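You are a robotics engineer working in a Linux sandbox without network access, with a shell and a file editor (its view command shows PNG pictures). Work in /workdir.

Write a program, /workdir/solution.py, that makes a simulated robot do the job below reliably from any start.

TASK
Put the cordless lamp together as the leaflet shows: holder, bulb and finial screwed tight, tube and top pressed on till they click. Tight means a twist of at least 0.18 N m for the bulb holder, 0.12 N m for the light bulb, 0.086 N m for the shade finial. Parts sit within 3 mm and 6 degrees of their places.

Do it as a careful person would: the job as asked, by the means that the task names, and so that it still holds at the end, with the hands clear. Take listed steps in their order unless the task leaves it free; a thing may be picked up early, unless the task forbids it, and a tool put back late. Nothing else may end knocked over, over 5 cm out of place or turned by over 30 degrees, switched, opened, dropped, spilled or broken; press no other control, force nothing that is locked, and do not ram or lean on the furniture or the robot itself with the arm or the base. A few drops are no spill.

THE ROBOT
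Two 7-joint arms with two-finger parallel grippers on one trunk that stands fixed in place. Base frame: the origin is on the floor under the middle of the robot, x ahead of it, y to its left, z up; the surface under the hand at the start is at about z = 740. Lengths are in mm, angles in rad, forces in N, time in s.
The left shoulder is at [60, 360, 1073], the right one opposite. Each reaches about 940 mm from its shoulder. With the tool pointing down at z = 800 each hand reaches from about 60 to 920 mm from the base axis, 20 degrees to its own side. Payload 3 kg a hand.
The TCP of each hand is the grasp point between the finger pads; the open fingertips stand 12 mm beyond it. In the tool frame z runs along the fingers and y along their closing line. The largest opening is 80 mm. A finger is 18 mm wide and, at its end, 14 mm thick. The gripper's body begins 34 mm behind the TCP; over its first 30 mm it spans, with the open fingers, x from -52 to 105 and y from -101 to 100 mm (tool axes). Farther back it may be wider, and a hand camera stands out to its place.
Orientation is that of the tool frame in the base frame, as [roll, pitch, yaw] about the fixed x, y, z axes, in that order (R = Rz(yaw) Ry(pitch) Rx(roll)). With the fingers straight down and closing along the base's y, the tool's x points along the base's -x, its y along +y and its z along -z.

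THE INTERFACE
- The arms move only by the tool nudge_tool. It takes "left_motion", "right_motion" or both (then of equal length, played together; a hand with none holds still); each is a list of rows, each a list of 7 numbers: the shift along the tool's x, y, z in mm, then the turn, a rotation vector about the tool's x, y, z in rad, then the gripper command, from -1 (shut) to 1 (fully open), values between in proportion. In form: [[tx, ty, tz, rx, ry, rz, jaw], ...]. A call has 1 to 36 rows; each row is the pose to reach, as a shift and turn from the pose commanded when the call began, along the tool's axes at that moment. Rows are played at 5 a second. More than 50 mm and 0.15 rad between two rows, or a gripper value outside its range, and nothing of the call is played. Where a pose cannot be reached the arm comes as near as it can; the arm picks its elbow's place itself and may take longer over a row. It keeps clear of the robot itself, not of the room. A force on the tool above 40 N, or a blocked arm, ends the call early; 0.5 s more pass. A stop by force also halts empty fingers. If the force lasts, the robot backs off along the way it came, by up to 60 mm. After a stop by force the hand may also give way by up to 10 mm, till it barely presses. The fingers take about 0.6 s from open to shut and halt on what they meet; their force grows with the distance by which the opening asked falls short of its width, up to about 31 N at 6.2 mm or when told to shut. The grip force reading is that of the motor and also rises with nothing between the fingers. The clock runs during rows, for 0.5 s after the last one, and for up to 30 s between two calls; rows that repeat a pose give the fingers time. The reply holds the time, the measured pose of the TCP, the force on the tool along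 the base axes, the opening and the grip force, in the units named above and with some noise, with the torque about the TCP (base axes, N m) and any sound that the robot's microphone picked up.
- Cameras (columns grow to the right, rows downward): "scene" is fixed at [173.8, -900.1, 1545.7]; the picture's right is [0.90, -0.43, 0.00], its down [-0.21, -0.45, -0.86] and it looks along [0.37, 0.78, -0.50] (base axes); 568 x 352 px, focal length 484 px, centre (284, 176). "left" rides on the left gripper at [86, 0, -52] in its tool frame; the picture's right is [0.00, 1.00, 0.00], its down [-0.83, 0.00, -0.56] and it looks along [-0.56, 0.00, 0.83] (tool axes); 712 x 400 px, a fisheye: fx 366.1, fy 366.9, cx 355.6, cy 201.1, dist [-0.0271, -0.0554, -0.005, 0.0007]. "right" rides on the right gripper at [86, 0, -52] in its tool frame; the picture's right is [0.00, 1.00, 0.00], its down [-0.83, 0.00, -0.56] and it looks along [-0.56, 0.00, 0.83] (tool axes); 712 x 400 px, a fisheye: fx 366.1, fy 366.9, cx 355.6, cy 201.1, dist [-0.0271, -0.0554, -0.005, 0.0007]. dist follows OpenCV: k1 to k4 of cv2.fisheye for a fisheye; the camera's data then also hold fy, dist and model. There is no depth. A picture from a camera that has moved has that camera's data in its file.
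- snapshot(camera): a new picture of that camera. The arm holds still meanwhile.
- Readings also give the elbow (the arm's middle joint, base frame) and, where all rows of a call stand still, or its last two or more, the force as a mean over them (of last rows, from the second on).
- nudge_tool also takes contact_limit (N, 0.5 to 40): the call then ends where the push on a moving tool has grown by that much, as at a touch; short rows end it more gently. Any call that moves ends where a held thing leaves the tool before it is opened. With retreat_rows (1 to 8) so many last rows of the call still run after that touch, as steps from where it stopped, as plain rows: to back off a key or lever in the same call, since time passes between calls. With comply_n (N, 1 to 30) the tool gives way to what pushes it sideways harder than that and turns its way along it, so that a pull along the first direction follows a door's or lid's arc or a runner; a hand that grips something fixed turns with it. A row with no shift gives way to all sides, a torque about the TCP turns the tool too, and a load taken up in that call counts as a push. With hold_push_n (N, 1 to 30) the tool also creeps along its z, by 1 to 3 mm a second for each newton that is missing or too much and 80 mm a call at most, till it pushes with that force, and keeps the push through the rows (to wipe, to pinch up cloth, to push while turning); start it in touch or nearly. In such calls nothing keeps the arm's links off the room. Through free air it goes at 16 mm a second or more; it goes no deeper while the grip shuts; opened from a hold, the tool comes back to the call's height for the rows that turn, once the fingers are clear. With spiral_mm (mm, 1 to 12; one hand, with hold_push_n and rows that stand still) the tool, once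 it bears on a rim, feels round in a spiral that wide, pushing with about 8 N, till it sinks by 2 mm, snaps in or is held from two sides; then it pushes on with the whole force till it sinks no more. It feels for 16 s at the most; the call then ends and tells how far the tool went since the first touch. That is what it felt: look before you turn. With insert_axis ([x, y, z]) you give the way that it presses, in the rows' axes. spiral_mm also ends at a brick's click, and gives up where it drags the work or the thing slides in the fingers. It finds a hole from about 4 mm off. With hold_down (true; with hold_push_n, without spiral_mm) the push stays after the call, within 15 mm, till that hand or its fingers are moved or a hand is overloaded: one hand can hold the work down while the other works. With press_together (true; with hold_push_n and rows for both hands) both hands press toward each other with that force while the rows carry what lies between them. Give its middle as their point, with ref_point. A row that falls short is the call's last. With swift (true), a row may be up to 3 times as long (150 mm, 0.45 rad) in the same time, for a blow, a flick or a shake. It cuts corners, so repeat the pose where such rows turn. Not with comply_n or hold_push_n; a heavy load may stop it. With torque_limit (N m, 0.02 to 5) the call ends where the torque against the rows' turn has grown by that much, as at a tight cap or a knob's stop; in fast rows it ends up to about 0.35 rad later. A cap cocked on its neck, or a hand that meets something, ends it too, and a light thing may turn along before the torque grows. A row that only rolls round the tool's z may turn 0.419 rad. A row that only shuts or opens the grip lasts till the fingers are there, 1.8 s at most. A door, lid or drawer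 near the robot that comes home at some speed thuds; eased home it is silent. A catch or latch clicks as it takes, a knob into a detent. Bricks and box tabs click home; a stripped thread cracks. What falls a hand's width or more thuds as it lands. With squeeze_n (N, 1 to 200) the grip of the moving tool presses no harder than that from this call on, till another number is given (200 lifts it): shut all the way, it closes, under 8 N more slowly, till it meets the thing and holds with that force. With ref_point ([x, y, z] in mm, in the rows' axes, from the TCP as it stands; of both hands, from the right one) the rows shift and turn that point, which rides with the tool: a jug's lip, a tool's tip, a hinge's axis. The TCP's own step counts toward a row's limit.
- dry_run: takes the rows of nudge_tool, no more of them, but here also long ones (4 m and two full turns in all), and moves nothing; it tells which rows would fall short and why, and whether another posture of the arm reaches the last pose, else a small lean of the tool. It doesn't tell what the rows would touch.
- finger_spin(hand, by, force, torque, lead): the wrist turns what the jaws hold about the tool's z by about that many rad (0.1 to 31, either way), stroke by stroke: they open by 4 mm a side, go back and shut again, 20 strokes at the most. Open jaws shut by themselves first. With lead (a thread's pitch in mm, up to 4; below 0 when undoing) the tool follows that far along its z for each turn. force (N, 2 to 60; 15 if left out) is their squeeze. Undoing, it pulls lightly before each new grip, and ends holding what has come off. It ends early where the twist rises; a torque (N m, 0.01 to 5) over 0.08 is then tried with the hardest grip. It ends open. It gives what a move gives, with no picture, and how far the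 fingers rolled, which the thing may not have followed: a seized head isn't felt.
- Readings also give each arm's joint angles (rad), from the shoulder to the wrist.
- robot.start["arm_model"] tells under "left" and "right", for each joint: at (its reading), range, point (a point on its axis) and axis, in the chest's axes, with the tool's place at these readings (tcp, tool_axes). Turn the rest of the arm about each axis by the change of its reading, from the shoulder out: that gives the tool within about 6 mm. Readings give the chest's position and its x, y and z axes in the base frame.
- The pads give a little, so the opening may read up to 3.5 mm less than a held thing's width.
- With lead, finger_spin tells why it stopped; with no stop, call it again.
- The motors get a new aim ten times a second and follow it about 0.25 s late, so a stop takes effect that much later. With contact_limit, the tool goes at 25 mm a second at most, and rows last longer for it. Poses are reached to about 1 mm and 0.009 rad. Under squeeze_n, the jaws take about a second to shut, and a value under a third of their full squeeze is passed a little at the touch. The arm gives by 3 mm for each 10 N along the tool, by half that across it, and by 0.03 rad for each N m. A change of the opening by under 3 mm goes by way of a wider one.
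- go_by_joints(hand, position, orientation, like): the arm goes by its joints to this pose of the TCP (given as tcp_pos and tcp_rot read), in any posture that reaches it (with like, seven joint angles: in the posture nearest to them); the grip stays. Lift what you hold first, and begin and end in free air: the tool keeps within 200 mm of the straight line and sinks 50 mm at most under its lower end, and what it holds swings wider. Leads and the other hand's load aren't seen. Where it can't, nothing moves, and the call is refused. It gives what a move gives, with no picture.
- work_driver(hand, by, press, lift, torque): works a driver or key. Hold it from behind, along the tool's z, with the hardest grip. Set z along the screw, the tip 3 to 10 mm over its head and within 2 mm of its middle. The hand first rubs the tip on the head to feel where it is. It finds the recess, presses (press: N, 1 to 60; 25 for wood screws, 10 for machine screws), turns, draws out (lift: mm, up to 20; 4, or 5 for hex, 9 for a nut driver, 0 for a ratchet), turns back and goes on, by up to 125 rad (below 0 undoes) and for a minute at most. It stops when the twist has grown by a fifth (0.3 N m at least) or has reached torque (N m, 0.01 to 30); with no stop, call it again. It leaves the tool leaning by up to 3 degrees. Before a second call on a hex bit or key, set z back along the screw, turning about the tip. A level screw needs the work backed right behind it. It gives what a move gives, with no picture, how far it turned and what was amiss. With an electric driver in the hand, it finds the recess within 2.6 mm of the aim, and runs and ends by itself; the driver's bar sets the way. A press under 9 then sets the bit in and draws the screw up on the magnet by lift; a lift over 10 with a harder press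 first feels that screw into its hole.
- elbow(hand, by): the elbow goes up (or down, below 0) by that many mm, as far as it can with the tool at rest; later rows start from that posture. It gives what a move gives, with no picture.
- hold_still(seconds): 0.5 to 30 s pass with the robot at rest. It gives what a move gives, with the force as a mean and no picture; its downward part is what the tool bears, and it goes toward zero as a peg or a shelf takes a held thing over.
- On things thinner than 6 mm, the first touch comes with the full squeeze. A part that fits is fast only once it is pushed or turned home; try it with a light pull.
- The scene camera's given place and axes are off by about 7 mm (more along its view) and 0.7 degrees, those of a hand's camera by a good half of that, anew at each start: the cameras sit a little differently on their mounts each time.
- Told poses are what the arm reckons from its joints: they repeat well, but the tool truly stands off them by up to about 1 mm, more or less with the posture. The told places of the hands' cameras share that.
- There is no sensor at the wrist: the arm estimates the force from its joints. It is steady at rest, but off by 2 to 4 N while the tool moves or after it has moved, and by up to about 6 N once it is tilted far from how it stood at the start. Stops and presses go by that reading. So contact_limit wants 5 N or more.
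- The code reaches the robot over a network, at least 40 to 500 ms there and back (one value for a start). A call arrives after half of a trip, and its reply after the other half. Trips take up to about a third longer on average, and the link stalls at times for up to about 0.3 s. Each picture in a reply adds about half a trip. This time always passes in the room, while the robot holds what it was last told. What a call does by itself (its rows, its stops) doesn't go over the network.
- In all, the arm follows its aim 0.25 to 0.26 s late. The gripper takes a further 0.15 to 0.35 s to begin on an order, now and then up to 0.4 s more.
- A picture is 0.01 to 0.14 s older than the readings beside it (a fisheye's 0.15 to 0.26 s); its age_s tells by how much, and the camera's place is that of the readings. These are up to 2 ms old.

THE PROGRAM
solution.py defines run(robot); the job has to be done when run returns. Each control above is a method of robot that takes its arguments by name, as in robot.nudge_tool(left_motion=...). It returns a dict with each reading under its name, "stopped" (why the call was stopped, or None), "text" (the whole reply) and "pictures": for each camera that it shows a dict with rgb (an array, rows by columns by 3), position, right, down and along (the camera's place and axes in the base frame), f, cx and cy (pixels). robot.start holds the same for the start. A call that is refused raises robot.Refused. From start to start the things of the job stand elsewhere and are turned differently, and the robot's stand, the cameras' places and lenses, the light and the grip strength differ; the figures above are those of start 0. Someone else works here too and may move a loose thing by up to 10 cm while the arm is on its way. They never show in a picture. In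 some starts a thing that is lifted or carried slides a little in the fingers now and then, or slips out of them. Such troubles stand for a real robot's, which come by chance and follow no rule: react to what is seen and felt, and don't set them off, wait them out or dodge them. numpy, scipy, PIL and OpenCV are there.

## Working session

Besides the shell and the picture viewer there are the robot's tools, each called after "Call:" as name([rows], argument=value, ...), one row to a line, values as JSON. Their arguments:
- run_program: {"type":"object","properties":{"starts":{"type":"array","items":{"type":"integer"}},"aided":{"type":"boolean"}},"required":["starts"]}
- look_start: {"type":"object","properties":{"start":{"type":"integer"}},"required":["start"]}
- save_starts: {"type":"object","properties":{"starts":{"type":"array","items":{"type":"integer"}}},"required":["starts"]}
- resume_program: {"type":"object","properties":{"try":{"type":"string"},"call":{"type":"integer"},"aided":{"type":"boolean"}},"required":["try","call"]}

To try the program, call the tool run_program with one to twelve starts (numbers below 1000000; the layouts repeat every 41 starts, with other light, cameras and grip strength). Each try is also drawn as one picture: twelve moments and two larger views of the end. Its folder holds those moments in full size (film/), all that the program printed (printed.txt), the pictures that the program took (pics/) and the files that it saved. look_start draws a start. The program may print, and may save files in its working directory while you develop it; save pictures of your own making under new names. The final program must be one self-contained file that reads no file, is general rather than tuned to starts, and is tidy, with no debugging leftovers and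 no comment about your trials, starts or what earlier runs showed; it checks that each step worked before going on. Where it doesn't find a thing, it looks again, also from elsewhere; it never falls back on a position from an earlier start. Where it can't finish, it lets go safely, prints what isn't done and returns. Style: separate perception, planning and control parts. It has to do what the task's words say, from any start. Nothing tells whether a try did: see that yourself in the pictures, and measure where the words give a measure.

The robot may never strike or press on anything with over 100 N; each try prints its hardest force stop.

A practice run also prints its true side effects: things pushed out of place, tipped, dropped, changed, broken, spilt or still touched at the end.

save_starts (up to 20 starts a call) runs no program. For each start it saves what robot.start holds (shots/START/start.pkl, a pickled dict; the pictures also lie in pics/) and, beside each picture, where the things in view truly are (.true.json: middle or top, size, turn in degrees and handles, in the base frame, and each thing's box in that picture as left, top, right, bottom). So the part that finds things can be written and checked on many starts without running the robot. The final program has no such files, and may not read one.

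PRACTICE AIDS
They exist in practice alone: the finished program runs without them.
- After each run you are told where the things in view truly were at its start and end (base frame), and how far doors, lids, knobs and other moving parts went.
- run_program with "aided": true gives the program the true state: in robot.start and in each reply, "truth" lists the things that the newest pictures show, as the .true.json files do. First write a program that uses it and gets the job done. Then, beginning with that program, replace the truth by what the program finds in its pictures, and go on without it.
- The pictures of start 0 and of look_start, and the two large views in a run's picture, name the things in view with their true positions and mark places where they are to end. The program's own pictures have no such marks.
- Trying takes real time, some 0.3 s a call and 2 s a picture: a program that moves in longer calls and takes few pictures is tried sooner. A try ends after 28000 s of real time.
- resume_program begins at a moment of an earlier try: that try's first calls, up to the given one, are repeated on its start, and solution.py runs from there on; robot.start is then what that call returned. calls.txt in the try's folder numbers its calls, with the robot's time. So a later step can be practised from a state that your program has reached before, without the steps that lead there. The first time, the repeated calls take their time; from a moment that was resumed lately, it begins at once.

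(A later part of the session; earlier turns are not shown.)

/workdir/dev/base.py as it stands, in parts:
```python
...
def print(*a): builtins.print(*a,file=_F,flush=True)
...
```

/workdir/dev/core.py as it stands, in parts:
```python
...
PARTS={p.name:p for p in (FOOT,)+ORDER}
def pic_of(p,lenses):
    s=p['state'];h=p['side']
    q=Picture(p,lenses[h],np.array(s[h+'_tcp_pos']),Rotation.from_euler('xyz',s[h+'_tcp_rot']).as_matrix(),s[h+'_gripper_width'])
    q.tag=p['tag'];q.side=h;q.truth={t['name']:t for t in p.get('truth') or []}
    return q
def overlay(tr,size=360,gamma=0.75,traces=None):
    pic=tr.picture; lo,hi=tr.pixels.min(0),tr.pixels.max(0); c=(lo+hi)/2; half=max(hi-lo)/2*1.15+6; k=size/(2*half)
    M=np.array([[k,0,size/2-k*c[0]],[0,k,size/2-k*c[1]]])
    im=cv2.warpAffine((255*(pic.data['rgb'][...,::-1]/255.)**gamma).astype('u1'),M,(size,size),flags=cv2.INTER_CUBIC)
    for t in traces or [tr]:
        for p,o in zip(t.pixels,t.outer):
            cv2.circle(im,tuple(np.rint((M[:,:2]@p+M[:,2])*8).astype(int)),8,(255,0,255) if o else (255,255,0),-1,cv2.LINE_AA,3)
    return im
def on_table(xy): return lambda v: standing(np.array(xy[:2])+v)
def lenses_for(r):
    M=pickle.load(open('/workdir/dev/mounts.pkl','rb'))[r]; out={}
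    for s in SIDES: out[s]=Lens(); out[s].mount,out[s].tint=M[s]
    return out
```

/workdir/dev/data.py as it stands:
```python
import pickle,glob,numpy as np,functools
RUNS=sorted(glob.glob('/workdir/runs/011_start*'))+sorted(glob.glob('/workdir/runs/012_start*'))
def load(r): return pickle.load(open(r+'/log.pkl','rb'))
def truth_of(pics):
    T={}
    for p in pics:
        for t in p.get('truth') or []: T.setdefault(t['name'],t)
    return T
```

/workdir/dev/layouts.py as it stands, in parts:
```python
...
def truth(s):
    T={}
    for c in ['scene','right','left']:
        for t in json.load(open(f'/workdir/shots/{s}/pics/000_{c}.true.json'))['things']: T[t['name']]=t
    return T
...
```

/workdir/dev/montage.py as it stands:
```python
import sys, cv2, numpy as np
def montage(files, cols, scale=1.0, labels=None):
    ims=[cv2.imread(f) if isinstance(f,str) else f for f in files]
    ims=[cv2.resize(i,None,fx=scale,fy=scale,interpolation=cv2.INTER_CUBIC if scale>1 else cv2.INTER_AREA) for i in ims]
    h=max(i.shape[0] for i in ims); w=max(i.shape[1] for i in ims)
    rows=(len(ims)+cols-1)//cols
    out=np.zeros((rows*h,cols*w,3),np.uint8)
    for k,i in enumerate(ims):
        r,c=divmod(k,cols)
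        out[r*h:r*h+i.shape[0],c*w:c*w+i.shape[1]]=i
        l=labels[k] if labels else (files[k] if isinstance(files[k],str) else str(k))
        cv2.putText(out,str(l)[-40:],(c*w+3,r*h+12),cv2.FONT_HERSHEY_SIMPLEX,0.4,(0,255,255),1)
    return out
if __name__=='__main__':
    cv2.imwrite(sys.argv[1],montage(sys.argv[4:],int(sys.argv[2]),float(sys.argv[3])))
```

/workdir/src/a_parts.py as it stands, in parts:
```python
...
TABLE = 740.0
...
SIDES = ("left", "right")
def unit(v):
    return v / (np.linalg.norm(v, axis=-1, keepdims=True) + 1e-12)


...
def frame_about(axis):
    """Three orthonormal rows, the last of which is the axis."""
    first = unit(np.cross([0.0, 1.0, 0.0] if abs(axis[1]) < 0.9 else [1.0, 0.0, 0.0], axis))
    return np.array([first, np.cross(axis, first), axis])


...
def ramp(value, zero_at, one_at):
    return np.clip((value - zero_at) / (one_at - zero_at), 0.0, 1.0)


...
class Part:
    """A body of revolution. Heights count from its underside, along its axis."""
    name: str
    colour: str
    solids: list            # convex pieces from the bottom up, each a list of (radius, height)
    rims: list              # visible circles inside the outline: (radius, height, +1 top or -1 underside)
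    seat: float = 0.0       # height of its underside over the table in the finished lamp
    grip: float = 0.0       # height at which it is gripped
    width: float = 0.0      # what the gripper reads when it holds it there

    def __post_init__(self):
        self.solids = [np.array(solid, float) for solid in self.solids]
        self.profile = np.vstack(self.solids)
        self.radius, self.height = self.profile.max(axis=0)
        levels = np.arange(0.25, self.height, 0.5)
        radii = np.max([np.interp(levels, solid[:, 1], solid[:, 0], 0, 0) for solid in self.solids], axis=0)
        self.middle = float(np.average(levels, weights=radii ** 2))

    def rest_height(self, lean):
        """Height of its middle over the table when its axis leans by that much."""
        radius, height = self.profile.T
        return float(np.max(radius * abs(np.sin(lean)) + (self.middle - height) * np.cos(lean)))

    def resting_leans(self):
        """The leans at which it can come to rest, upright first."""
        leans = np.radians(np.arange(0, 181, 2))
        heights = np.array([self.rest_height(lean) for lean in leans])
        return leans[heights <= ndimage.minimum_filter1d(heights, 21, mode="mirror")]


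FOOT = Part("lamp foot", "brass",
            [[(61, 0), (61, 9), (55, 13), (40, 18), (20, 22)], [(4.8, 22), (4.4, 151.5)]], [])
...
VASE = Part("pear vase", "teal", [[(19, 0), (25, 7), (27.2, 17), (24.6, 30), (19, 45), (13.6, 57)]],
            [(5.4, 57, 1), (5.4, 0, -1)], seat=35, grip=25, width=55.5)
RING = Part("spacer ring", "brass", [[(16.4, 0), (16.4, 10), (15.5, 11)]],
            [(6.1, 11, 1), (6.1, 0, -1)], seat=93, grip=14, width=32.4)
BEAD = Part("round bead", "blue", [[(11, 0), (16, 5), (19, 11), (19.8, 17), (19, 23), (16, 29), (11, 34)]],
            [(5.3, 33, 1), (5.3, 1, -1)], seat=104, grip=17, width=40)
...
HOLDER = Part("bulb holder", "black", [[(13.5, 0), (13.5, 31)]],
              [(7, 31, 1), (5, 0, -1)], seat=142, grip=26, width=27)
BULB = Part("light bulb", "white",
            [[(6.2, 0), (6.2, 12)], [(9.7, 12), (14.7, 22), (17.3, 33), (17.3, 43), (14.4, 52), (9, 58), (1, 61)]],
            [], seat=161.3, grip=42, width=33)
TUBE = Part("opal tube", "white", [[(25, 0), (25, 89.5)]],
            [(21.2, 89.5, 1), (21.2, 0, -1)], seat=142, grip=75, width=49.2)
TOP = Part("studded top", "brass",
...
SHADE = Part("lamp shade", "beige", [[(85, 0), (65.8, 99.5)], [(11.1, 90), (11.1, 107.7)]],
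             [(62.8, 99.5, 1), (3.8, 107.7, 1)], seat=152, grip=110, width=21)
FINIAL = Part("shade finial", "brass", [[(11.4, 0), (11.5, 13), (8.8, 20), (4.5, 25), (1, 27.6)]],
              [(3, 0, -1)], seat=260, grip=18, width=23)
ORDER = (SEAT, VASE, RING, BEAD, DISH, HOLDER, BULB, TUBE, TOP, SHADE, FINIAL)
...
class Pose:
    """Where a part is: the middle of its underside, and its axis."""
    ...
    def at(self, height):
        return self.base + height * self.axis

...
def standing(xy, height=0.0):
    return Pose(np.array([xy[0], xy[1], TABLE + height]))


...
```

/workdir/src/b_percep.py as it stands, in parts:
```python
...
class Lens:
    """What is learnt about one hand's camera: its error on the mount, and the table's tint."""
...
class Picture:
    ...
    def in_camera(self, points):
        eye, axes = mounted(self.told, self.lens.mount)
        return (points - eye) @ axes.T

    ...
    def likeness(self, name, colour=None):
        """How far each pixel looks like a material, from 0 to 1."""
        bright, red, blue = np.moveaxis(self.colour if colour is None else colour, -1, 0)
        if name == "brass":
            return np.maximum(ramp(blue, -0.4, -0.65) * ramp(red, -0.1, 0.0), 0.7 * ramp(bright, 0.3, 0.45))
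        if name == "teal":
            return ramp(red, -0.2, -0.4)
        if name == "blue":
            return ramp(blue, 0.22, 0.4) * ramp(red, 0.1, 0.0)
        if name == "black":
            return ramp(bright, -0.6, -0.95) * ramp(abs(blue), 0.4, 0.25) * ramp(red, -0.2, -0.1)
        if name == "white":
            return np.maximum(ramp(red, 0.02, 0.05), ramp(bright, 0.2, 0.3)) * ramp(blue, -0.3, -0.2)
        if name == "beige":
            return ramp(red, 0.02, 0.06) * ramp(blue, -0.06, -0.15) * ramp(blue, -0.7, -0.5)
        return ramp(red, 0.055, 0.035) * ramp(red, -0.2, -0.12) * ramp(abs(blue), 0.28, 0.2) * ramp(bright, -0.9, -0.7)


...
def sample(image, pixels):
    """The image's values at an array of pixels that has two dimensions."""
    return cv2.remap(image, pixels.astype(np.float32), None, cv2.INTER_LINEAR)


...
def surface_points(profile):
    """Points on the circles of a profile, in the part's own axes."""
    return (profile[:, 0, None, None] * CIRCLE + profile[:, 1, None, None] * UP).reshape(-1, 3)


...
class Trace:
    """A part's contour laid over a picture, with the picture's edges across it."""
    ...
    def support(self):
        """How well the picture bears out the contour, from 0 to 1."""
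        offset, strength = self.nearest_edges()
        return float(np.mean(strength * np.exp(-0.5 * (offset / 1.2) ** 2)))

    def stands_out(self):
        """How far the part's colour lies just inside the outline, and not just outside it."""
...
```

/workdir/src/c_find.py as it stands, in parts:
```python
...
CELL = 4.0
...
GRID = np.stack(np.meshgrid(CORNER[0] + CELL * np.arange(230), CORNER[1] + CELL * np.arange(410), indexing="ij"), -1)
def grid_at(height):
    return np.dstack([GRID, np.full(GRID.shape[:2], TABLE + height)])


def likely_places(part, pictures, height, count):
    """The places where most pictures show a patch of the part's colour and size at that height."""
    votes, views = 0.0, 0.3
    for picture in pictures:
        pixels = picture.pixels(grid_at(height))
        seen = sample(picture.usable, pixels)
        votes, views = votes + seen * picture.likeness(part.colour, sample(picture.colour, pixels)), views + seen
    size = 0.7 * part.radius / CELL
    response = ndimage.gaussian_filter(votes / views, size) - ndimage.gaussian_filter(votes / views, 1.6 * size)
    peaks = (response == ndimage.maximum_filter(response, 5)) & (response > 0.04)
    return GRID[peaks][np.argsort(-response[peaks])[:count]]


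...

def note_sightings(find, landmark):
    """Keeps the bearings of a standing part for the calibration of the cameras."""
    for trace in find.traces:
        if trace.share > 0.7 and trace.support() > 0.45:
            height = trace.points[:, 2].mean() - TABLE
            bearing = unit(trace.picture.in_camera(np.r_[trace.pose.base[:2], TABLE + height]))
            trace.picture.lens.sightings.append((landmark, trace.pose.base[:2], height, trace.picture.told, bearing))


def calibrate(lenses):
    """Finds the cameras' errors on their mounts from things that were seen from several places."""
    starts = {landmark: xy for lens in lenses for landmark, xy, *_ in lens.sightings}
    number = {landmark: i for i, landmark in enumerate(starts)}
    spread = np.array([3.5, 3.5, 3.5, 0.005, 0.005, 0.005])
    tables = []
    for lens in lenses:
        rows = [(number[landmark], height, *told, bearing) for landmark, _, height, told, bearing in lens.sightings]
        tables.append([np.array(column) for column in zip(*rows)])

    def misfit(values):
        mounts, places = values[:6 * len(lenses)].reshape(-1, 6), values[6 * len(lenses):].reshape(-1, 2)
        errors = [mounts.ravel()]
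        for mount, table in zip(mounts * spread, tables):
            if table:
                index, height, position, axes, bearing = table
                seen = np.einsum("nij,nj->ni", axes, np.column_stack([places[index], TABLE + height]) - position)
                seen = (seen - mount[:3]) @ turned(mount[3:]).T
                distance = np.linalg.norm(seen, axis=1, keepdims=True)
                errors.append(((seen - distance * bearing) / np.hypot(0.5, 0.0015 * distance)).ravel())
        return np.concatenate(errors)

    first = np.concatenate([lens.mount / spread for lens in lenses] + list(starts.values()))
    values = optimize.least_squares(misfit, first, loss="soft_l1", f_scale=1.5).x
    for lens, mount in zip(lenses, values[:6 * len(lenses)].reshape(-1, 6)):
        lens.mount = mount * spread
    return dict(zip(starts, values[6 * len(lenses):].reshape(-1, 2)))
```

View /workdir/view/a.png

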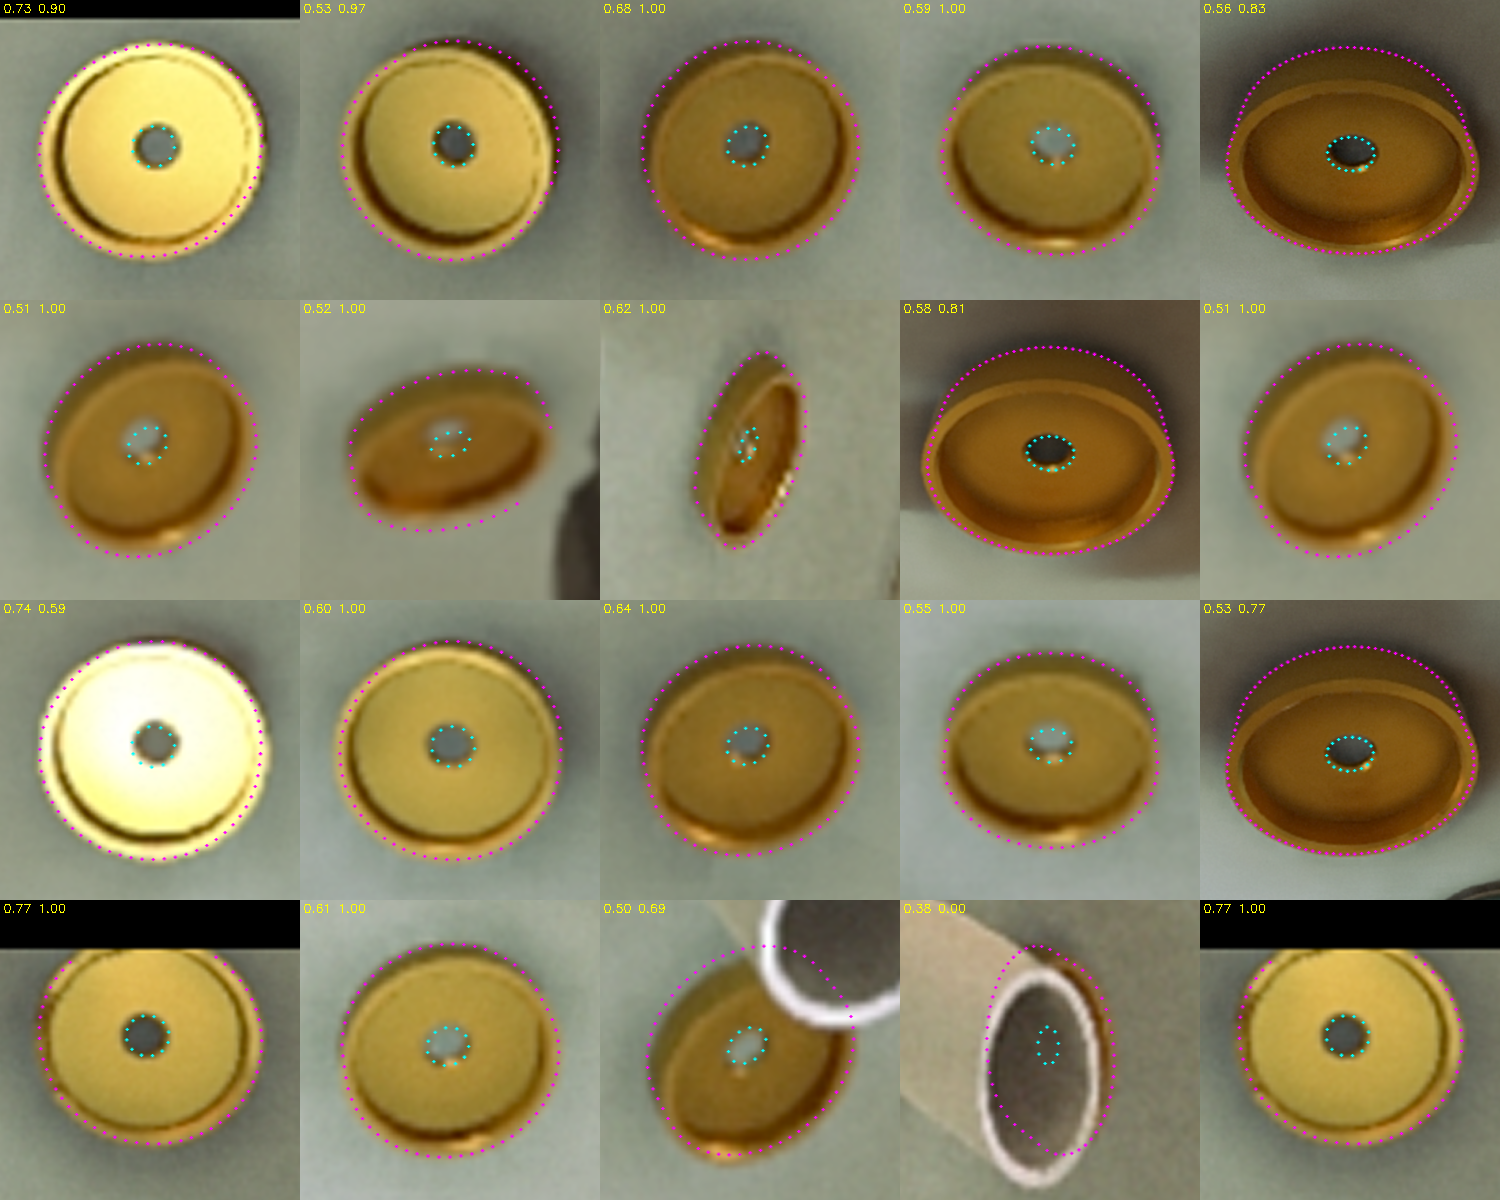

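```bash
cd /workdir && python3 - <<'EOF'
import re
s=open('src/a_parts.py').read()
s=s.replace('''    width: float = 0.0      # what the gripper reads when it holds it there

    def __post_init__(self):''','''    width: float = 0.0      # what the gripper reads when it holds it there
    mark: tuple = None      # the patch by which it is spotted: colour, height, radius

    def __post_init__(self):''')
s=s.replace('''        self.middle = float(np.average(levels, weights=radii ** 2))
''','''        self.middle = float(np.average(levels, weights=radii ** 2))
        self.mark = self.mark or (self.colour, self.middle, self.radius)
''')
s=s.replace("seat=152, grip=110, width=21)","seat=152, grip=110, width=21, mark=(\"brass\", 106, 13))")
s=s.replace("seat=142, grip=75, width=49.2)","seat=142, grip=75, width=49.2)")
open('src/a_parts.py','w').write(s)
s=open('src/c_find.py').read()
a=s.index('def likely_places'); b=s.index('def note_sightings')
s=s[:a]+'''def likely_places(pictures, colour, height, radius):
    """The places where most pictures show a patch of that colour and size at that height."""
    votes, views = 0.0, 0.3
    for picture in pictures:
        pixels = picture.pixels(grid_at(height))
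        seen = sample(picture.usable, pixels)
        votes, views = votes + seen * picture.likeness(colour, sample(picture.colour, pixels)), views + seen
    patch, around = (ndimage.gaussian_filter(votes / views, share * radius / CELL) for share in (0.7, 1.4))
    response = (patch - around) * (1.2 - ndimage.uniform_filter(votes / views, int(7 * radius / CELL))) ** 3
    peaks = (response == ndimage.maximum_filter(response, 5)) & (response > 0.04)
    return GRID[peaks][np.argsort(-response[peaks])[:10 if colour in ("brass", "white") else 4]]


def quality(trace):
    return trace.support() * (0.5 + 0.5 * trace.stands_out())


def best_views(part, pose, pictures, count=4):
    """The nearest pictures that have most of the part in their frame."""
    points = pose.base + surface_points(part.profile)[::7] @ frame_about(pose.axis)
    framing = [picture for picture in pictures if sample(picture.usable, picture.pixels(points)[None]).mean() > 0.6]
    return sorted(framing, key=lambda picture: np.linalg.norm(picture.eye - pose.base))[:count]


def shifted(pose):
    return lambda step: Pose(pose.base + [step[0], step[1], 0.0], pose.axis)


@dataclass
class Find:
    """A part at a pose, and how well the pictures bear that out."""
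    part: Part
    pose: Pose
    score: float = 0.0

    @property
    def xy(self):
        return self.pose.at(self.part.middle)[:2]


def fitted(pictures, part, pose_of, spans):
    """The best fit over the nearest views; the worst of three or more is let off, as things hide each other."""
    first = pose_of(np.zeros(len(spans)))
    result = fit(best_views(part, first, pictures), part, pose_of, spans)
    if result is None:
        return Find(part, first)
    scores = sorted(map(quality, result[1]))
    return Find(part, pose_of(result[0]), float(np.mean(scores[len(scores) > 2:])) * (0.85 if len(scores) == 1 else 1.0))


def roughly_placed(part, pictures):
    """Where a part stands, as far as cameras that are not yet calibrated agree on it."""
    finds = []
    for xy in likely_places(pictures, *part.mark):
        views = [fitted([picture], part, shifted(standing(xy)), [14, 14]) for picture in best_views(part, standing(xy), pictures)]
        views = sorted(views, key=lambda find: -find.score)[:3]
        if len(views) > 1:
            middle = np.median([find.xy for find in views], axis=0)
            agreeing = [find.score * ramp(np.linalg.norm(find.xy - middle), 16.0, 8.0) for find in views]
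            finds.append(Find(part, standing(middle), float(np.mean(agreeing))))
    return max(finds, key=lambda find: find.score, default=None)


def find_standing(parts, pictures):
    """Shares out the things that stand on the table among the parts, so that the whole fits best."""
    finds = [fitted(pictures, part, shifted(standing(xy)), [9, 9])
             for part in parts for xy in likely_places(pictures, *part.mark)]
    finds = sorted((find for find in finds if find.score > SURE), key=lambda find: -find.score)
    places, best = [], {}
    for find in finds:
        near = [i for i, other in enumerate(places) if overlap(find, other.part, other.xy)] or [len(places)]
        if near[0] == len(places):
            places.append(find)
        best.setdefault((near[0], parts.index(find.part)), find)
    scores = np.zeros((len(places), len(parts)))
    for pair, find in best.items():
        scores[pair] = find.score
    return [best[pair] for pair in zip(*optimize.linear_sum_assignment(scores, maximize=True)) if pair in best]


SURE = 0.33


def overlap(find, part, xy):
    return np.linalg.norm(find.xy - xy) < 0.6 * (find.part.radius + part.radius)


def note_sightings(part, pose, pictures, landmark, span):
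    """Keeps the bearings of a standing part for the calibration of the cameras."""
    for picture in best_views(part, pose, pictures, len(pictures)):
        result = fit([picture], part, shifted(pose), [span, span])
        if result and result[1][0].share > 0.7 and quality(result[1][0]) > 0.42:
            trace = result[1][0]
            height = trace.points[:, 2].mean() - TABLE
            bearing = unit(picture.in_camera(np.r_[trace.pose.base[:2], TABLE + height]))
            picture.lens.sightings.append((landmark, trace.pose.base[:2], height, picture.told, bearing))


'''+s[s.index('def calibrate'):]
open('src/c_find.py','w').write(s)
EOF
cat > dev/t5.py <<'EOF'
from core import *
import time
E1=[]
ALL=(FOOT,)+ORDER
for r in RUNS[10:]+RUNS[:10]:
    L=load(r); lenses={s:Lens() for s in SIDES}; S=[p for p in L if p['tag']=='survey']; T=truth_of(S)
    t0=time.time(); P=[pic_of(p,lenses) for p in S]
    for part in (FOOT,VASE,RING,BEAD,HOLDER,BULB,TUBE,FINIAL,SHADE):
        f=roughly_placed(part,P)
        if f and f.score>0.35: note_sightings(part,f.pose,P,part,12)
        if not f or f.score<=0.35 or np.linalg.norm(f.xy-T[part.name]['centre'][:2])>12: print('   rough',part.name,f and (round(f.score,2),f.xy-T[part.name]['centre'][:2]))
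    calibrate(list(lenses.values())); t1=time.time()
    F={f.part:f for f in find_standing(ALL,P)}
    for l in lenses.values(): l.sightings=[]
    for f in F.values(): note_sightings(f.part,f.pose,P,f.part,6)
    X=calibrate(list(lenses.values())); t2=time.time()
    err={p.name:np.linalg.norm(X.get(p,F[p].xy)-T[p.name]['centre'][:2]) if p in F else -1 for p in ALL}
    print(r[-8:],'%.1f %.1f'%(t1-t0,t2-t1),'score',np.array([F[p].score if p in F else 0 for p in ALL]),'maxerr %.1f'%max(err.values()),{n:round(e) for n,e in err.items() if e>4 or e<0})
    for p in L:
        if p['tag'].endswith(' over'):
            n=p['tag'][:-5]; q=pic_of(p,lenses)
            if n in q.truth:
                res=fit([q],PARTS[n],on_table(q.truth[n]['centre']),[5,5])
                if res: fw=-q.tool_axes[:2,0]; E1.append((res[0]@fw,res[0]@[-fw[1],fw[0]],quality(res[1][0]),list(PARTS).index(n)))
E1=np.array(E1)
for i,n in enumerate(PARTS):
    a=E1[E1[:,3]==i]
    if len(a): print('%-14s'%n,len(a),'mean',a[:,:2].mean(0),'sd',a[:,:2].std(0),'max',abs(a[:,:2]).max(0),'q',np.percentile(a[:,2],[0,50]))
EOF
python3 dev/t5.py
```

```text
_start10 1.8 2.4 score [0.68 0.76 0.62 0.77 0.84 0.63 0.8  0.72 0.68 0.74 0.58 0.76] maxerr 0.9 {}
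_start11 2.0 2.4 score [0.67 0.74 0.55 0.77 0.77 0.57 0.65 0.75 0.57 0.75 0.56 0.8 ] maxerr 2.0 {}
   rough light bulb (0.23, array([-130.11, -718.74]))
_start12 1.8 2.2 score [0.67 0.69 0.58 0.77 0.77 0.61 0.72 0.   0.   0.67 0.   0.77] maxerr 1.1 {'light bulb': -1, 'opal tube': -1, 'lamp shade': -1}
   rough pear vase (0.33, array([ 4.99, -3.24]))
_start14 1.8 2.4 score [0.67 0.71 0.68 0.74 0.8  0.59 0.74 0.74 0.69 0.72 0.58 0.83] maxerr 1.2 {}
_start15 1.9 2.5 score [0.7  0.73 0.58 0.66 0.74 0.5  0.68 0.79 0.62 0.82 0.54 0.87] maxerr 2.0 {}
_start16 1.8 2.4 score [0.62 0.76 0.58 0.78 0.8  0.62 0.72 0.71 0.36 0.65 0.58 0.73] maxerr 3.3 {}
   rough opal tube (0.33, array([ 1.33, -2.1 ]))
   rough lamp shade (0.31, array([ 0.31, -9.12]))
_start17 1.9 2.4 score [0.6  0.81 0.63 0.79 0.83 0.67 0.8  0.77 0.42 0.81 0.54 0.85] maxerr 3.0 {}
_start18 1.9 2.5 score [0.71 0.61 0.49 0.69 0.72 0.57 0.73 0.71 0.64 0.73 0.58 0.77] maxerr 1.7 {}
_start19 2.0 2.4 score [0.64 0.73 0.57 0.68 0.73 0.63 0.78 0.6  0.59 0.8  0.49 0.78] maxerr 3.1 {}
_start41 2.0 2.5 score [0.7  0.71 0.43 0.72 0.77 0.55 0.75 0.74 0.66 0.63 0.51 0.71] maxerr 1.7 {}
   rough lamp shade (0.31, array([-3.83,  9.98]))
_start42 1.9 2.5 score [0.64 0.73 0.64 0.7  0.76 0.66 0.82 0.63 0.49 0.7  0.53 0.79] maxerr 1.6 {}
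_start43 1.8 2.3 score [0.66 0.69 0.55 0.66 0.74 0.61 0.73 0.74 0.58 0.72 0.59 0.74] maxerr 1.6 {}
   rough pear vase (0.32, array([ 9.18, -3.07]))
   rough light bulb (0.18, array([150.09, 184.8 ]))
   rough opal tube (0.26, array([3.35, 1.39]))
1_start0 1.6 2.2 score [0.7  0.7  0.54 0.67 0.72 0.52 0.66 0.58 0.51 0.69 0.58 0.79] maxerr 2.0 {}
   rough opal tube (0.28, array([-1.88,  6.56]))
   rough lamp shade (0.26, array([-3.42, 10.63]))
1_start1 1.9 2.5 score [0.64 0.72 0.7  0.75 0.76 0.66 0.83 0.64 0.   0.73 0.5  0.8 ] maxerr 1.1 {'opal tube': -1}
1_start2 1.8 2.3 score [0.67 0.79 0.71 0.76 0.78 0.64 0.81 0.68 0.55 0.72 0.55 0.78] maxerr 2.2 {}
1_start3 1.6 2.1 score [0.65 0.76 0.59 0.7  0.74 0.62 0.73 0.65 0.67 0.79 0.55 0.76] maxerr 1.5 {}
   rough spacer ring (0.51, array([-9.05, -9.  ]))
1_start4 1.9 2.5 score [0.62 0.69 0.54 0.73 0.68 0.61 0.71 0.68 0.55 0.73 0.56 0.67] maxerr 2.6 {}
1_start5 1.8 2.2 score [0.72 0.73 0.62 0.72 0.8  0.58 0.73 0.72 0.65 0.64 0.55 0.82] maxerr 1.1 {}
1_start6 1.6 2.0 score [0.59 0.65 0.62 0.77 0.74 0.56 0.72 0.69 0.   0.75 0.57 0.81] maxerr 1.5 {'opal tube': -1}
1_start7 1.6 2.1 score [0.65 0.77 0.65 0.78 0.79 0.58 0.79 0.69 0.   0.79 0.6  0.79] maxerr 1.6 {'opal tube': -1}
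1_start8 1.7 2.3 score [0.64 0.73 0.61 0.71 0.78 0.57 0.69 0.76 0.66 0.8  0.58 0.76] maxerr 1.6 {}
   rough opal tube (0.13, array([-133.94, -518.05]))
1_start9 1.8 2.3 score [0.67 0.68 0.57 0.67 0.72 0.53 0.69 0.61 0.   0.71 0.48 0.67] maxerr 1.8 {'opal tube': -1}
seat disc      13 mean [0.52 0.88] sd [0.94 0.79] max [2.77 2.22] q [0.56 0.72]
pear vase      15 mean [-0.21  0.75] sd [1.07 0.6 ] max [2.77 2.4 ] q [0.3  0.42]
spacer ring    13 mean [0.89 0.87] sd [2.21 1.11] max [7.53 4.14] q [0.54 0.7 ]
round bead     12 mean [0.29 0.98] sd [0.75 1.01] max [1.78 3.76] q [0.4  0.49]
gallery dish   12 mean [0.27 1.05] sd [0.77 1.38] max [1.58 4.29] q [0.49 0.6 ]
bulb holder    12 mean [0.3  0.61] sd [0.99 0.76] max [2.56 2.45] q [0.57 0.76]
light bulb     17 mean [0.68 0.49] sd [1.14 0.63] max [3.47 1.37] q [0.37 0.45]
opal tube      11 mean [0.08 0.46] sd [1.49 1.37] max [2.98 3.47] q [0.03 0.49]
studded top    17 mean [0.58 0.9 ] sd [0.77 1.21] max [1.52 5.05] q [0.18 0.67]
lamp shade     16 mean [0.53 0.85] sd [0.78 0.95] max [1.7  2.71] q [0.34 0.54]
shade finial   9 mean [ 0.9  -0.14] sd [0.86 0.58] max [2.39 0.97] q [0.78 0.87]
```

```bash
cd /workdir && cat > dev/t8.py <<'EOF'
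from core import *
ims=[];lab=[]
for r,a in [('012_start12',BULB),('012_start12',TUBE),('012_start12',SHADE),('011_start1',TUBE),('011_start6',TUBE),('011_start9',TUBE)]:
    r='/workdir/runs/'+r
    L=load(r); lenses=lenses_for(r); S=[p for p in L if p['tag']=='survey']; T=truth_of(S)
    P=[pic_of(p,lenses) for p in S]
    pose=standing(T[a.name]['centre'])
    C=likely_places(P,*a.mark); d=np.linalg.norm(C-pose.base[:2],axis=1)
    print(r[-12:],a.name,'cand rank',d.argmin(),'of',len(d),'dist %.1f'%d.min(),'score %.2f'%fitted(P,a,shifted(pose),[9,9]).score)
    V=best_views(a,pose,P,5)
    for v in (V+V+V)[:5]:
        t=Trace(v,a,pose)
        ims.append(overlay(t,240)); lab.append('%.2f %.2f'%(t.support(),t.stands_out()))
cv2.imwrite('view/a.png',montage(ims,5,1,lab))
EOF
python3 dev/t8.py
```

```text
/012_start12 light bulb cand rank 0 of 10 dist 271.1 score 0.49
/012_start12 opal tube cand rank 6 of 10 dist 17.0 score 0.53
/012_start12 lamp shade cand rank 8 of 10 dist 9.2 score 0.60
s/011_start1 opal tube cand rank 1 of 10 dist 15.7 score 0.42
s/011_start6 opal tube cand rank 1 of 10 dist 16.1 score 0.51
s/011_start9 opal tube cand rank 9 of 10 dist 246.7 score 0.38
```

View /workdir/view/a.png

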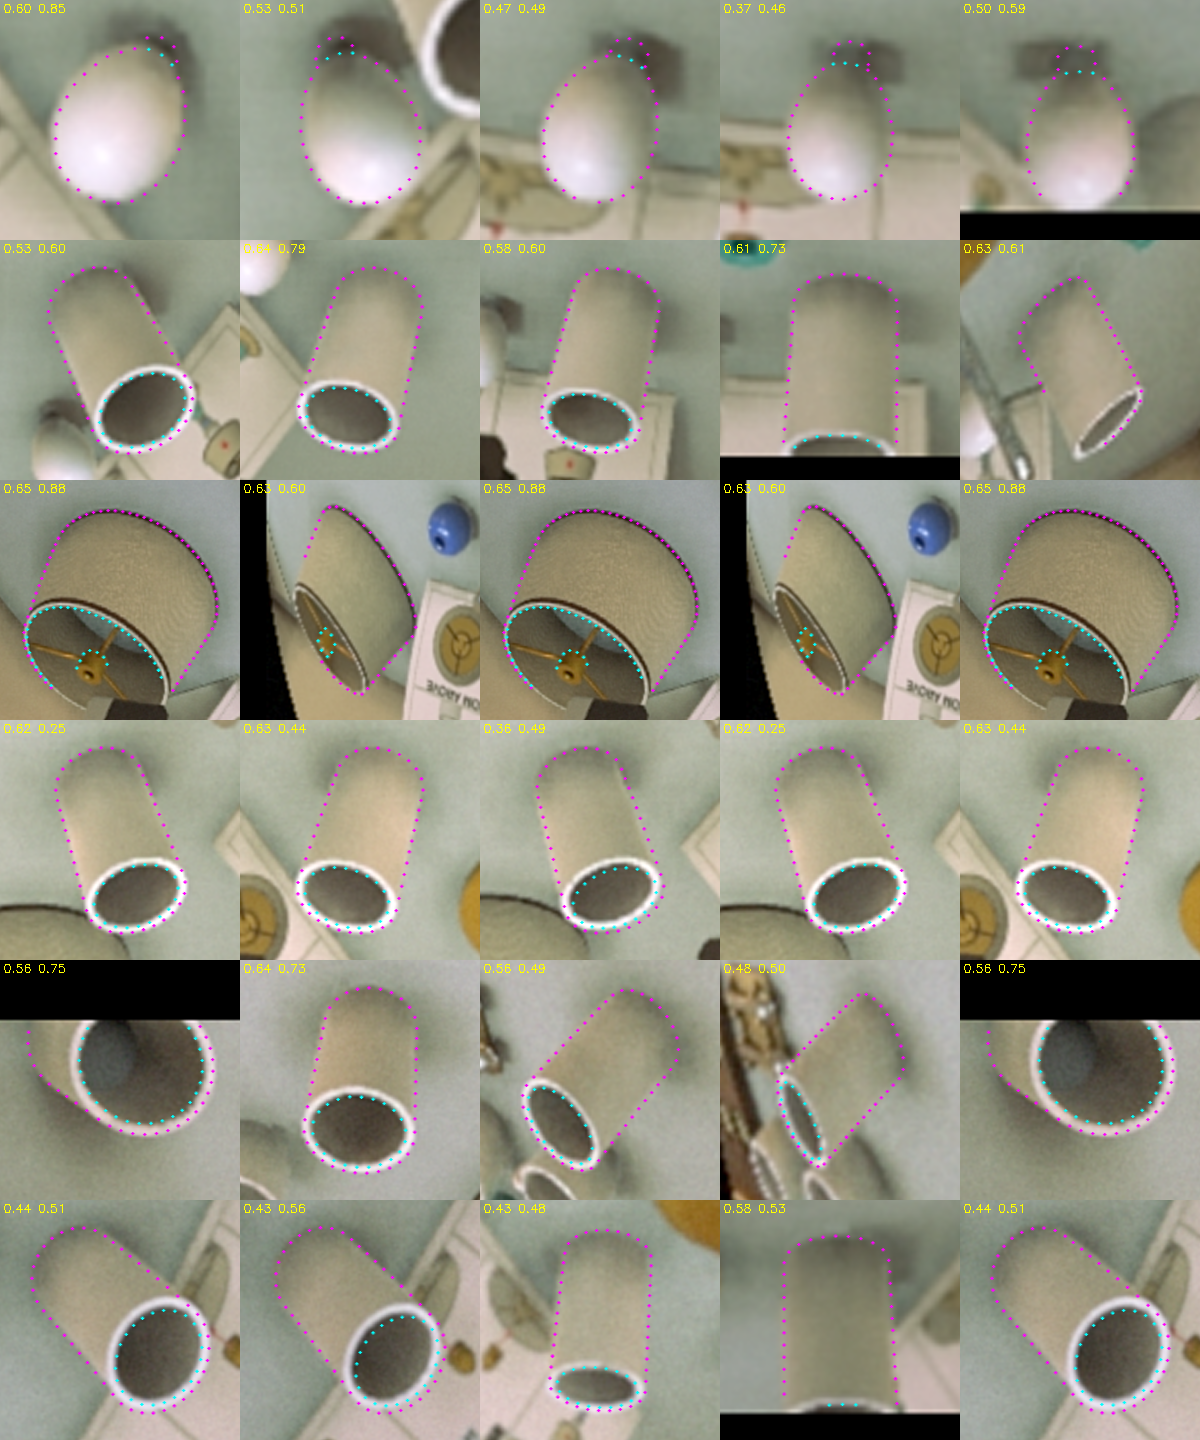

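```bash
cd /workdir && python3 - <<'EOF'
s=open('src/a_parts.py').read()
s=s.replace("seat=142, grip=75, width=49.2)","seat=142, grip=75, width=49.2, mark=(\"dark\", 89.5, 18))")
s=s.replace("seat=161.3, grip=42, width=33)","seat=161.3, grip=42, width=33, mark=(\"bright\", 54, 13))")
open('src/a_parts.py','w').write(s)
s=open('src/b_percep.py').read()
s=s.replace('''        if name == "beige":''','''        if name == "bright":
            return ramp(bright, 0.0, 0.8) * ramp(blue, -0.3, -0.2)
        if name == "dark":
            return ramp(bright, 0.1, -0.7) * ramp(abs(blue), 0.5, 0.35) * ramp(red, -0.2, -0.1)
        if name == "beige":''')
open('src/b_percep.py','w').write(s)
s=open('src/c_find.py').read()
s=s.replace('''    response = (patch - around) * (1.2 - ndimage.uniform_filter(votes / views, int(7 * radius / CELL))) ** 3
''','''    response = patch - around
''')
s=s.replace('''[:10 if colour in ("brass", "white") else 4]]''','''[:4 if colour in ("teal", "blue") else 10]]''')
s=s.replace("response > 0.04","response > 0.03").replace("[9, 9])","[11, 11])")
open('src/c_find.py','w').write(s)
EOF
cat > dev/t9.py <<'EOF'
from core import *
R={}
for r in RUNS:
    L=load(r); lenses=lenses_for(r); S=[p for p in L if p['tag']=='survey']; T=truth_of(S)
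    P=[pic_of(p,lenses) for p in S]
    for a in (FOOT,)+ORDER:
        C=likely_places(P,*a.mark); d=np.linalg.norm(C-T[a.name]['centre'][:2],axis=1)
        R.setdefault(a.name,[]).append((d.argmin(),d.min()))
for n,v in R.items():
    v=np.array(v); print('%-14s'%n,'rank',np.sort(v[:,0])[-6:].astype(int),'dist',np.sort(v[:,1])[-6:])
EOF
python3 dev/t9.py
```

```text
lamp foot      rank [0 0 0 0 0 0] dist [4.47 4.47 6.   6.32 8.   8.  ]
seat disc      rank [2 2 2 2 2 2] dist [2.24 2.24 2.83 2.83 2.83 2.83]
pear vase      rank [0 0 0 0 0 0] dist [3.61 4.   4.24 4.24 5.1  5.39]
spacer ring    rank [2 2 2 2 2 3] dist [2.24 2.24 2.24 2.83 2.83 3.61]
round bead     rank [0 0 0 0 0 0] dist [2.83 2.83 2.83 2.83 2.83 3.61]
gallery dish   rank [1 1 1 1 2 3] dist [2.   2.24 2.24 2.24 2.24 4.  ]
bulb holder    rank [0 0 0 0 0 0] dist [2.24 2.24 2.24 2.24 2.83 3.61]
light bulb     rank [0 0 0 0 0 0] dist [3.61 4.12 4.12 4.24 4.47 5.83]
opal tube      rank [0 0 0 0 0 0] dist [3.61 3.61 4.   4.12 4.12 4.12]
studded top    rank [1 2 2 2 2 2] dist [2.24 2.24 2.24 2.83 3.16 3.16]
lamp shade     rank [0 0 0 0 1 3] dist [5.66 6.71 6.71 7.21 9.22 9.22]
shade finial   rank [1 1 1 1 1 1] dist [2.24 2.83 2.83 2.83 2.83 3.61]
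```

```bash
cd /workdir && sed -i 's/\[:4 if colour in ("teal", "blue") else 10\]\]/[:6]]/' src/c_find.py && python3 - <<'EOF'
s=open('dev/t5.py').read()
s=s.replace("    print(r[-8:],'%.1f %.1f'%(t1-t0,t2-t1),'score',np.array([F[p].score if p in F else 0 for p in ALL]),","    n0=len(E1); print(r[-8:],'%.1f %.1f'%(t1-t0,t2-t1),'minscore %.2f'%min(F[p].score if p in F else 0 for p in ALL),")
s=s.replace("list(PARTS).index(n)))\n","list(PARTS).index(n),p['side']=='left'))\n    e=np.array(E1[n0:]).reshape(-1,5); M=lenses_for(r)\n    for k,sd in enumerate(('right','left')):\n        if (e[:,4]==k).any(): print('      ',sd,len(lenses[sd].sightings),'mean',e[e[:,4]==k,:2].mean(0),'max',abs(e[e[:,4]==k,:2]).max(0),'dm',(lenses[sd].mount-M[sd].mount)*[1,1,1,1e3,1e3,1e3])\n")
s=s.replace("RUNS[10:]+RUNS[:10]","RUNS[10:]")
open('dev/t5.py','w').write(s)
EOF
python3 dev/t5.py
```

```text
_start10 1.6 2.0 minscore 0.58 maxerr 0.8 {}
       right 30 mean [1.11 0.65] max [1.51 0.93] dm [ 0.38  0.46  0.3  -0.75  0.53  0.62]
       left 34 mean [0.22 0.62] max [0.73 0.87] dm [ 0.85  0.1   0.25 -0.34  1.58  0.77]
_start11 1.6 1.9 minscore 0.56 maxerr 2.0 {}
       right 28 mean [1.06 1.71] max [1.08 1.81] dm [ 1.18  0.61 -0.32  0.09  1.13  1.  ]
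       left 35 mean [0.45 0.77] max [1.01 1.02] dm [ 0.42  0.67  0.33 -1.37 -0.83  2.96]
_start12 1.4 1.8 minscore 0.00 maxerr 1.3 {'lamp shade': -1}
       right 23 mean [-0.05  0.02] max [0.51 0.31] dm [ 0.06 -0.07  1.06  0.69  0.38 -1.08]
       left 33 mean [ 0.69 -0.19] max [1.44 0.76] dm [-0.26  0.72  0.95 -0.7   0.23 -0.84]
   rough pear vase (0.33, array([ 4.99, -3.24]))
_start14 1.5 1.8 minscore 0.58 maxerr 1.2 {}
       right 24 mean [1.07 0.14] max [1.41 0.29] dm [-0.06  0.98  0.16 -1.75  0.45  0.71]
       left 33 mean [-0.13 -0.07] max [0.24 0.5 ] dm [ 0.06 -0.22 -0.09  0.58  0.75  0.46]
_start15 1.5 1.8 minscore 0.50 maxerr 1.9 {}
       right 36 mean [1.48 1.05] max [2.43 1.83] dm [ 1.03  2.13  0.41 -4.83  0.48 -1.89]
       left 32 mean [0.6 1.2] max [1.23 1.43] dm [ 1.39  0.87  0.86 -1.05  1.88 -0.89]
_start16 1.4 1.8 minscore 0.58 maxerr 2.9 {}
       right 32 mean [2.4  1.69] max [3.45 1.93] dm [ 1.42  3.   -0.22 -5.57  0.23 -1.35]
       left 31 mean [2.49 2.32] max [7.37 3.31] dm [2.99 0.3  0.17 1.06 2.75 1.36]
   rough opal tube (0.33, array([ 1.39, -1.88]))
   rough lamp shade None
_start17 1.3 1.8 minscore 0.54 maxerr 2.9 {}
       right 28 mean [ 0.92 -0.49] max [1.51 0.64] dm [-0.59  1.24  0.74 -2.41  0.37 -0.28]
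       left 36 mean [0.78 0.27] max [1.37 0.99] dm [ 0.21  0.58 -0.37  0.25  1.95 -1.29]
_start18 1.5 1.9 minscore 0.49 maxerr 2.0 {}
       right 30 mean [0.29 1.21] max [0.48 1.52] dm [ 0.69  0.54  0.17 -2.01  0.34  0.54]
       left 33 mean [-1.78  0.65] max [2.36 0.98] dm [ 0.91 -1.55  0.47  1.97  1.66  1.57]
_start19 1.5 1.8 minscore 0.49 maxerr 3.1 {}
       right 37 mean [1.43 1.9 ] max [1.8  2.71] dm [ 1.43  1.39 -0.37 -2.85 -0.27 -1.25]
       left 32 mean [-0.31  2.23] max [1.51 2.92] dm [ 2.44  0.04  1.85 -0.17  3.19  1.08]
_start41 1.5 1.8 minscore 0.43 maxerr 2.0 {}
       right 22 mean [1.66 0.03] max [2.16 0.36] dm [-0.28  1.72  0.23 -3.29 -1.04  1.39]
       left 36 mean [-0.13  0.5 ] max [0.69 0.63] dm [ 0.61 -0.01 -0.1  -0.54  0.7   0.92]
   rough lamp shade (0.31, array([-3.83,  9.98]))
_start42 1.4 1.8 minscore 0.49 maxerr 1.6 {}
       right 35 mean [ 0.26 -0.8 ] max [0.58 0.93] dm [-1.03  0.37  0.41 -0.41 -1.25  0.88]
       left 27 mean [-0.53  0.33] max [0.77 0.67] dm [ 0.4  -0.65 -0.56  0.89  0.67  0.59]
_start43 1.4 1.8 minscore 0.54 maxerr 1.5 {}
       right 26 mean [ 0.8  -0.07] max [1.28 0.51] dm [-0.45  1.23  0.87 -2.41 -1.06 -1.19]
       left 32 mean [-0.15  1.47] max [0.58 1.86] dm [ 2.07 -0.23  1.13  1.69  4.06  0.98]
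seat disc      8 mean [0.28 0.77] sd [0.91 0.89] max [1.51 2.17] q [0.56 0.72]
pear vase      7 mean [-0.52  0.85] sd [0.89 0.76] max [2.36 2.37] q [0.32 0.43]
spacer ring    8 mean [1.01 0.86] sd [2.57 1.15] max [7.37 3.31] q [0.5  0.72]
round bead     8 mean [0.1  1.18] sd [0.78 0.86] max [1.51 2.97] q [0.41 0.5 ]
gallery dish   7 mean [0.54 1.16] sd [0.39 1.35] max [1. 3.] q [0.52 0.54]
bulb holder    7 mean [-0.17  0.76] sd [0.6  0.89] max [1.01 2.43] q [0.71 0.75]
light bulb     8 mean [0.81 0.26] sd [1.39 0.77] max [3.45 1.41] q [0.37 0.46]
opal tube      7 mean [0.59 1.04] sd [1.34 0.67] max [2.78 1.81] q [0.38 0.49]
studded top    11 mean [0.68 0.51] sd [0.69 0.61] max [1.52 1.41] q [0.56 0.69]
lamp shade     9 mean [0.92 1.15] sd [0.4  0.93] max [1.58 2.71] q [0.42 0.54]
shade finial   7 mean [ 1.06 -0.14] sd [0.8  0.52] max [2.43 0.96] q [0.77 0.9 ]
```

```bash
cd /workdir && cat > dev/t8.py <<'EOF'
from core import *
r='/workdir/runs/012_start12'; a=SHADE
L=load(r); lenses=lenses_for(r); S=[p for p in L if p['tag']=='survey']; T=truth_of(S)
P=[pic_of(p,lenses) for p in S]
print(T[a.name]['centre'])
for xy in likely_places(P,*a.mark):
    f=fitted(P,a,shifted(standing(xy)),[11,11]); print(xy,f.xy,f.score,len(best_views(a,standing(xy),P)))
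cv2.imwrite('view/a.png',montage([p['rgb'][...,::-1].copy() for p in S[::2]],2,0.8))
EOF
python3 dev/t8.py
```

```text
[927.0, -242.0, 794.0]
[ 904. -212.] [ 899.62 -210.38] 0.1121468632231589 2
[ 668. -672.] [ 676.56 -675.29] 0.16974196923844728 1
[ 200. -692.] [ 203.82 -699.45] 0.11696670540848395 1
[ 920. -236.] [ 925.71 -242.16] 0.595978441248576 2
[ 848. -556.] [ 846.15 -553.07] 0.11754920794223608 1
[ 696. -596.] [ 699.25 -593.07] 0.14129457878047294 1
```

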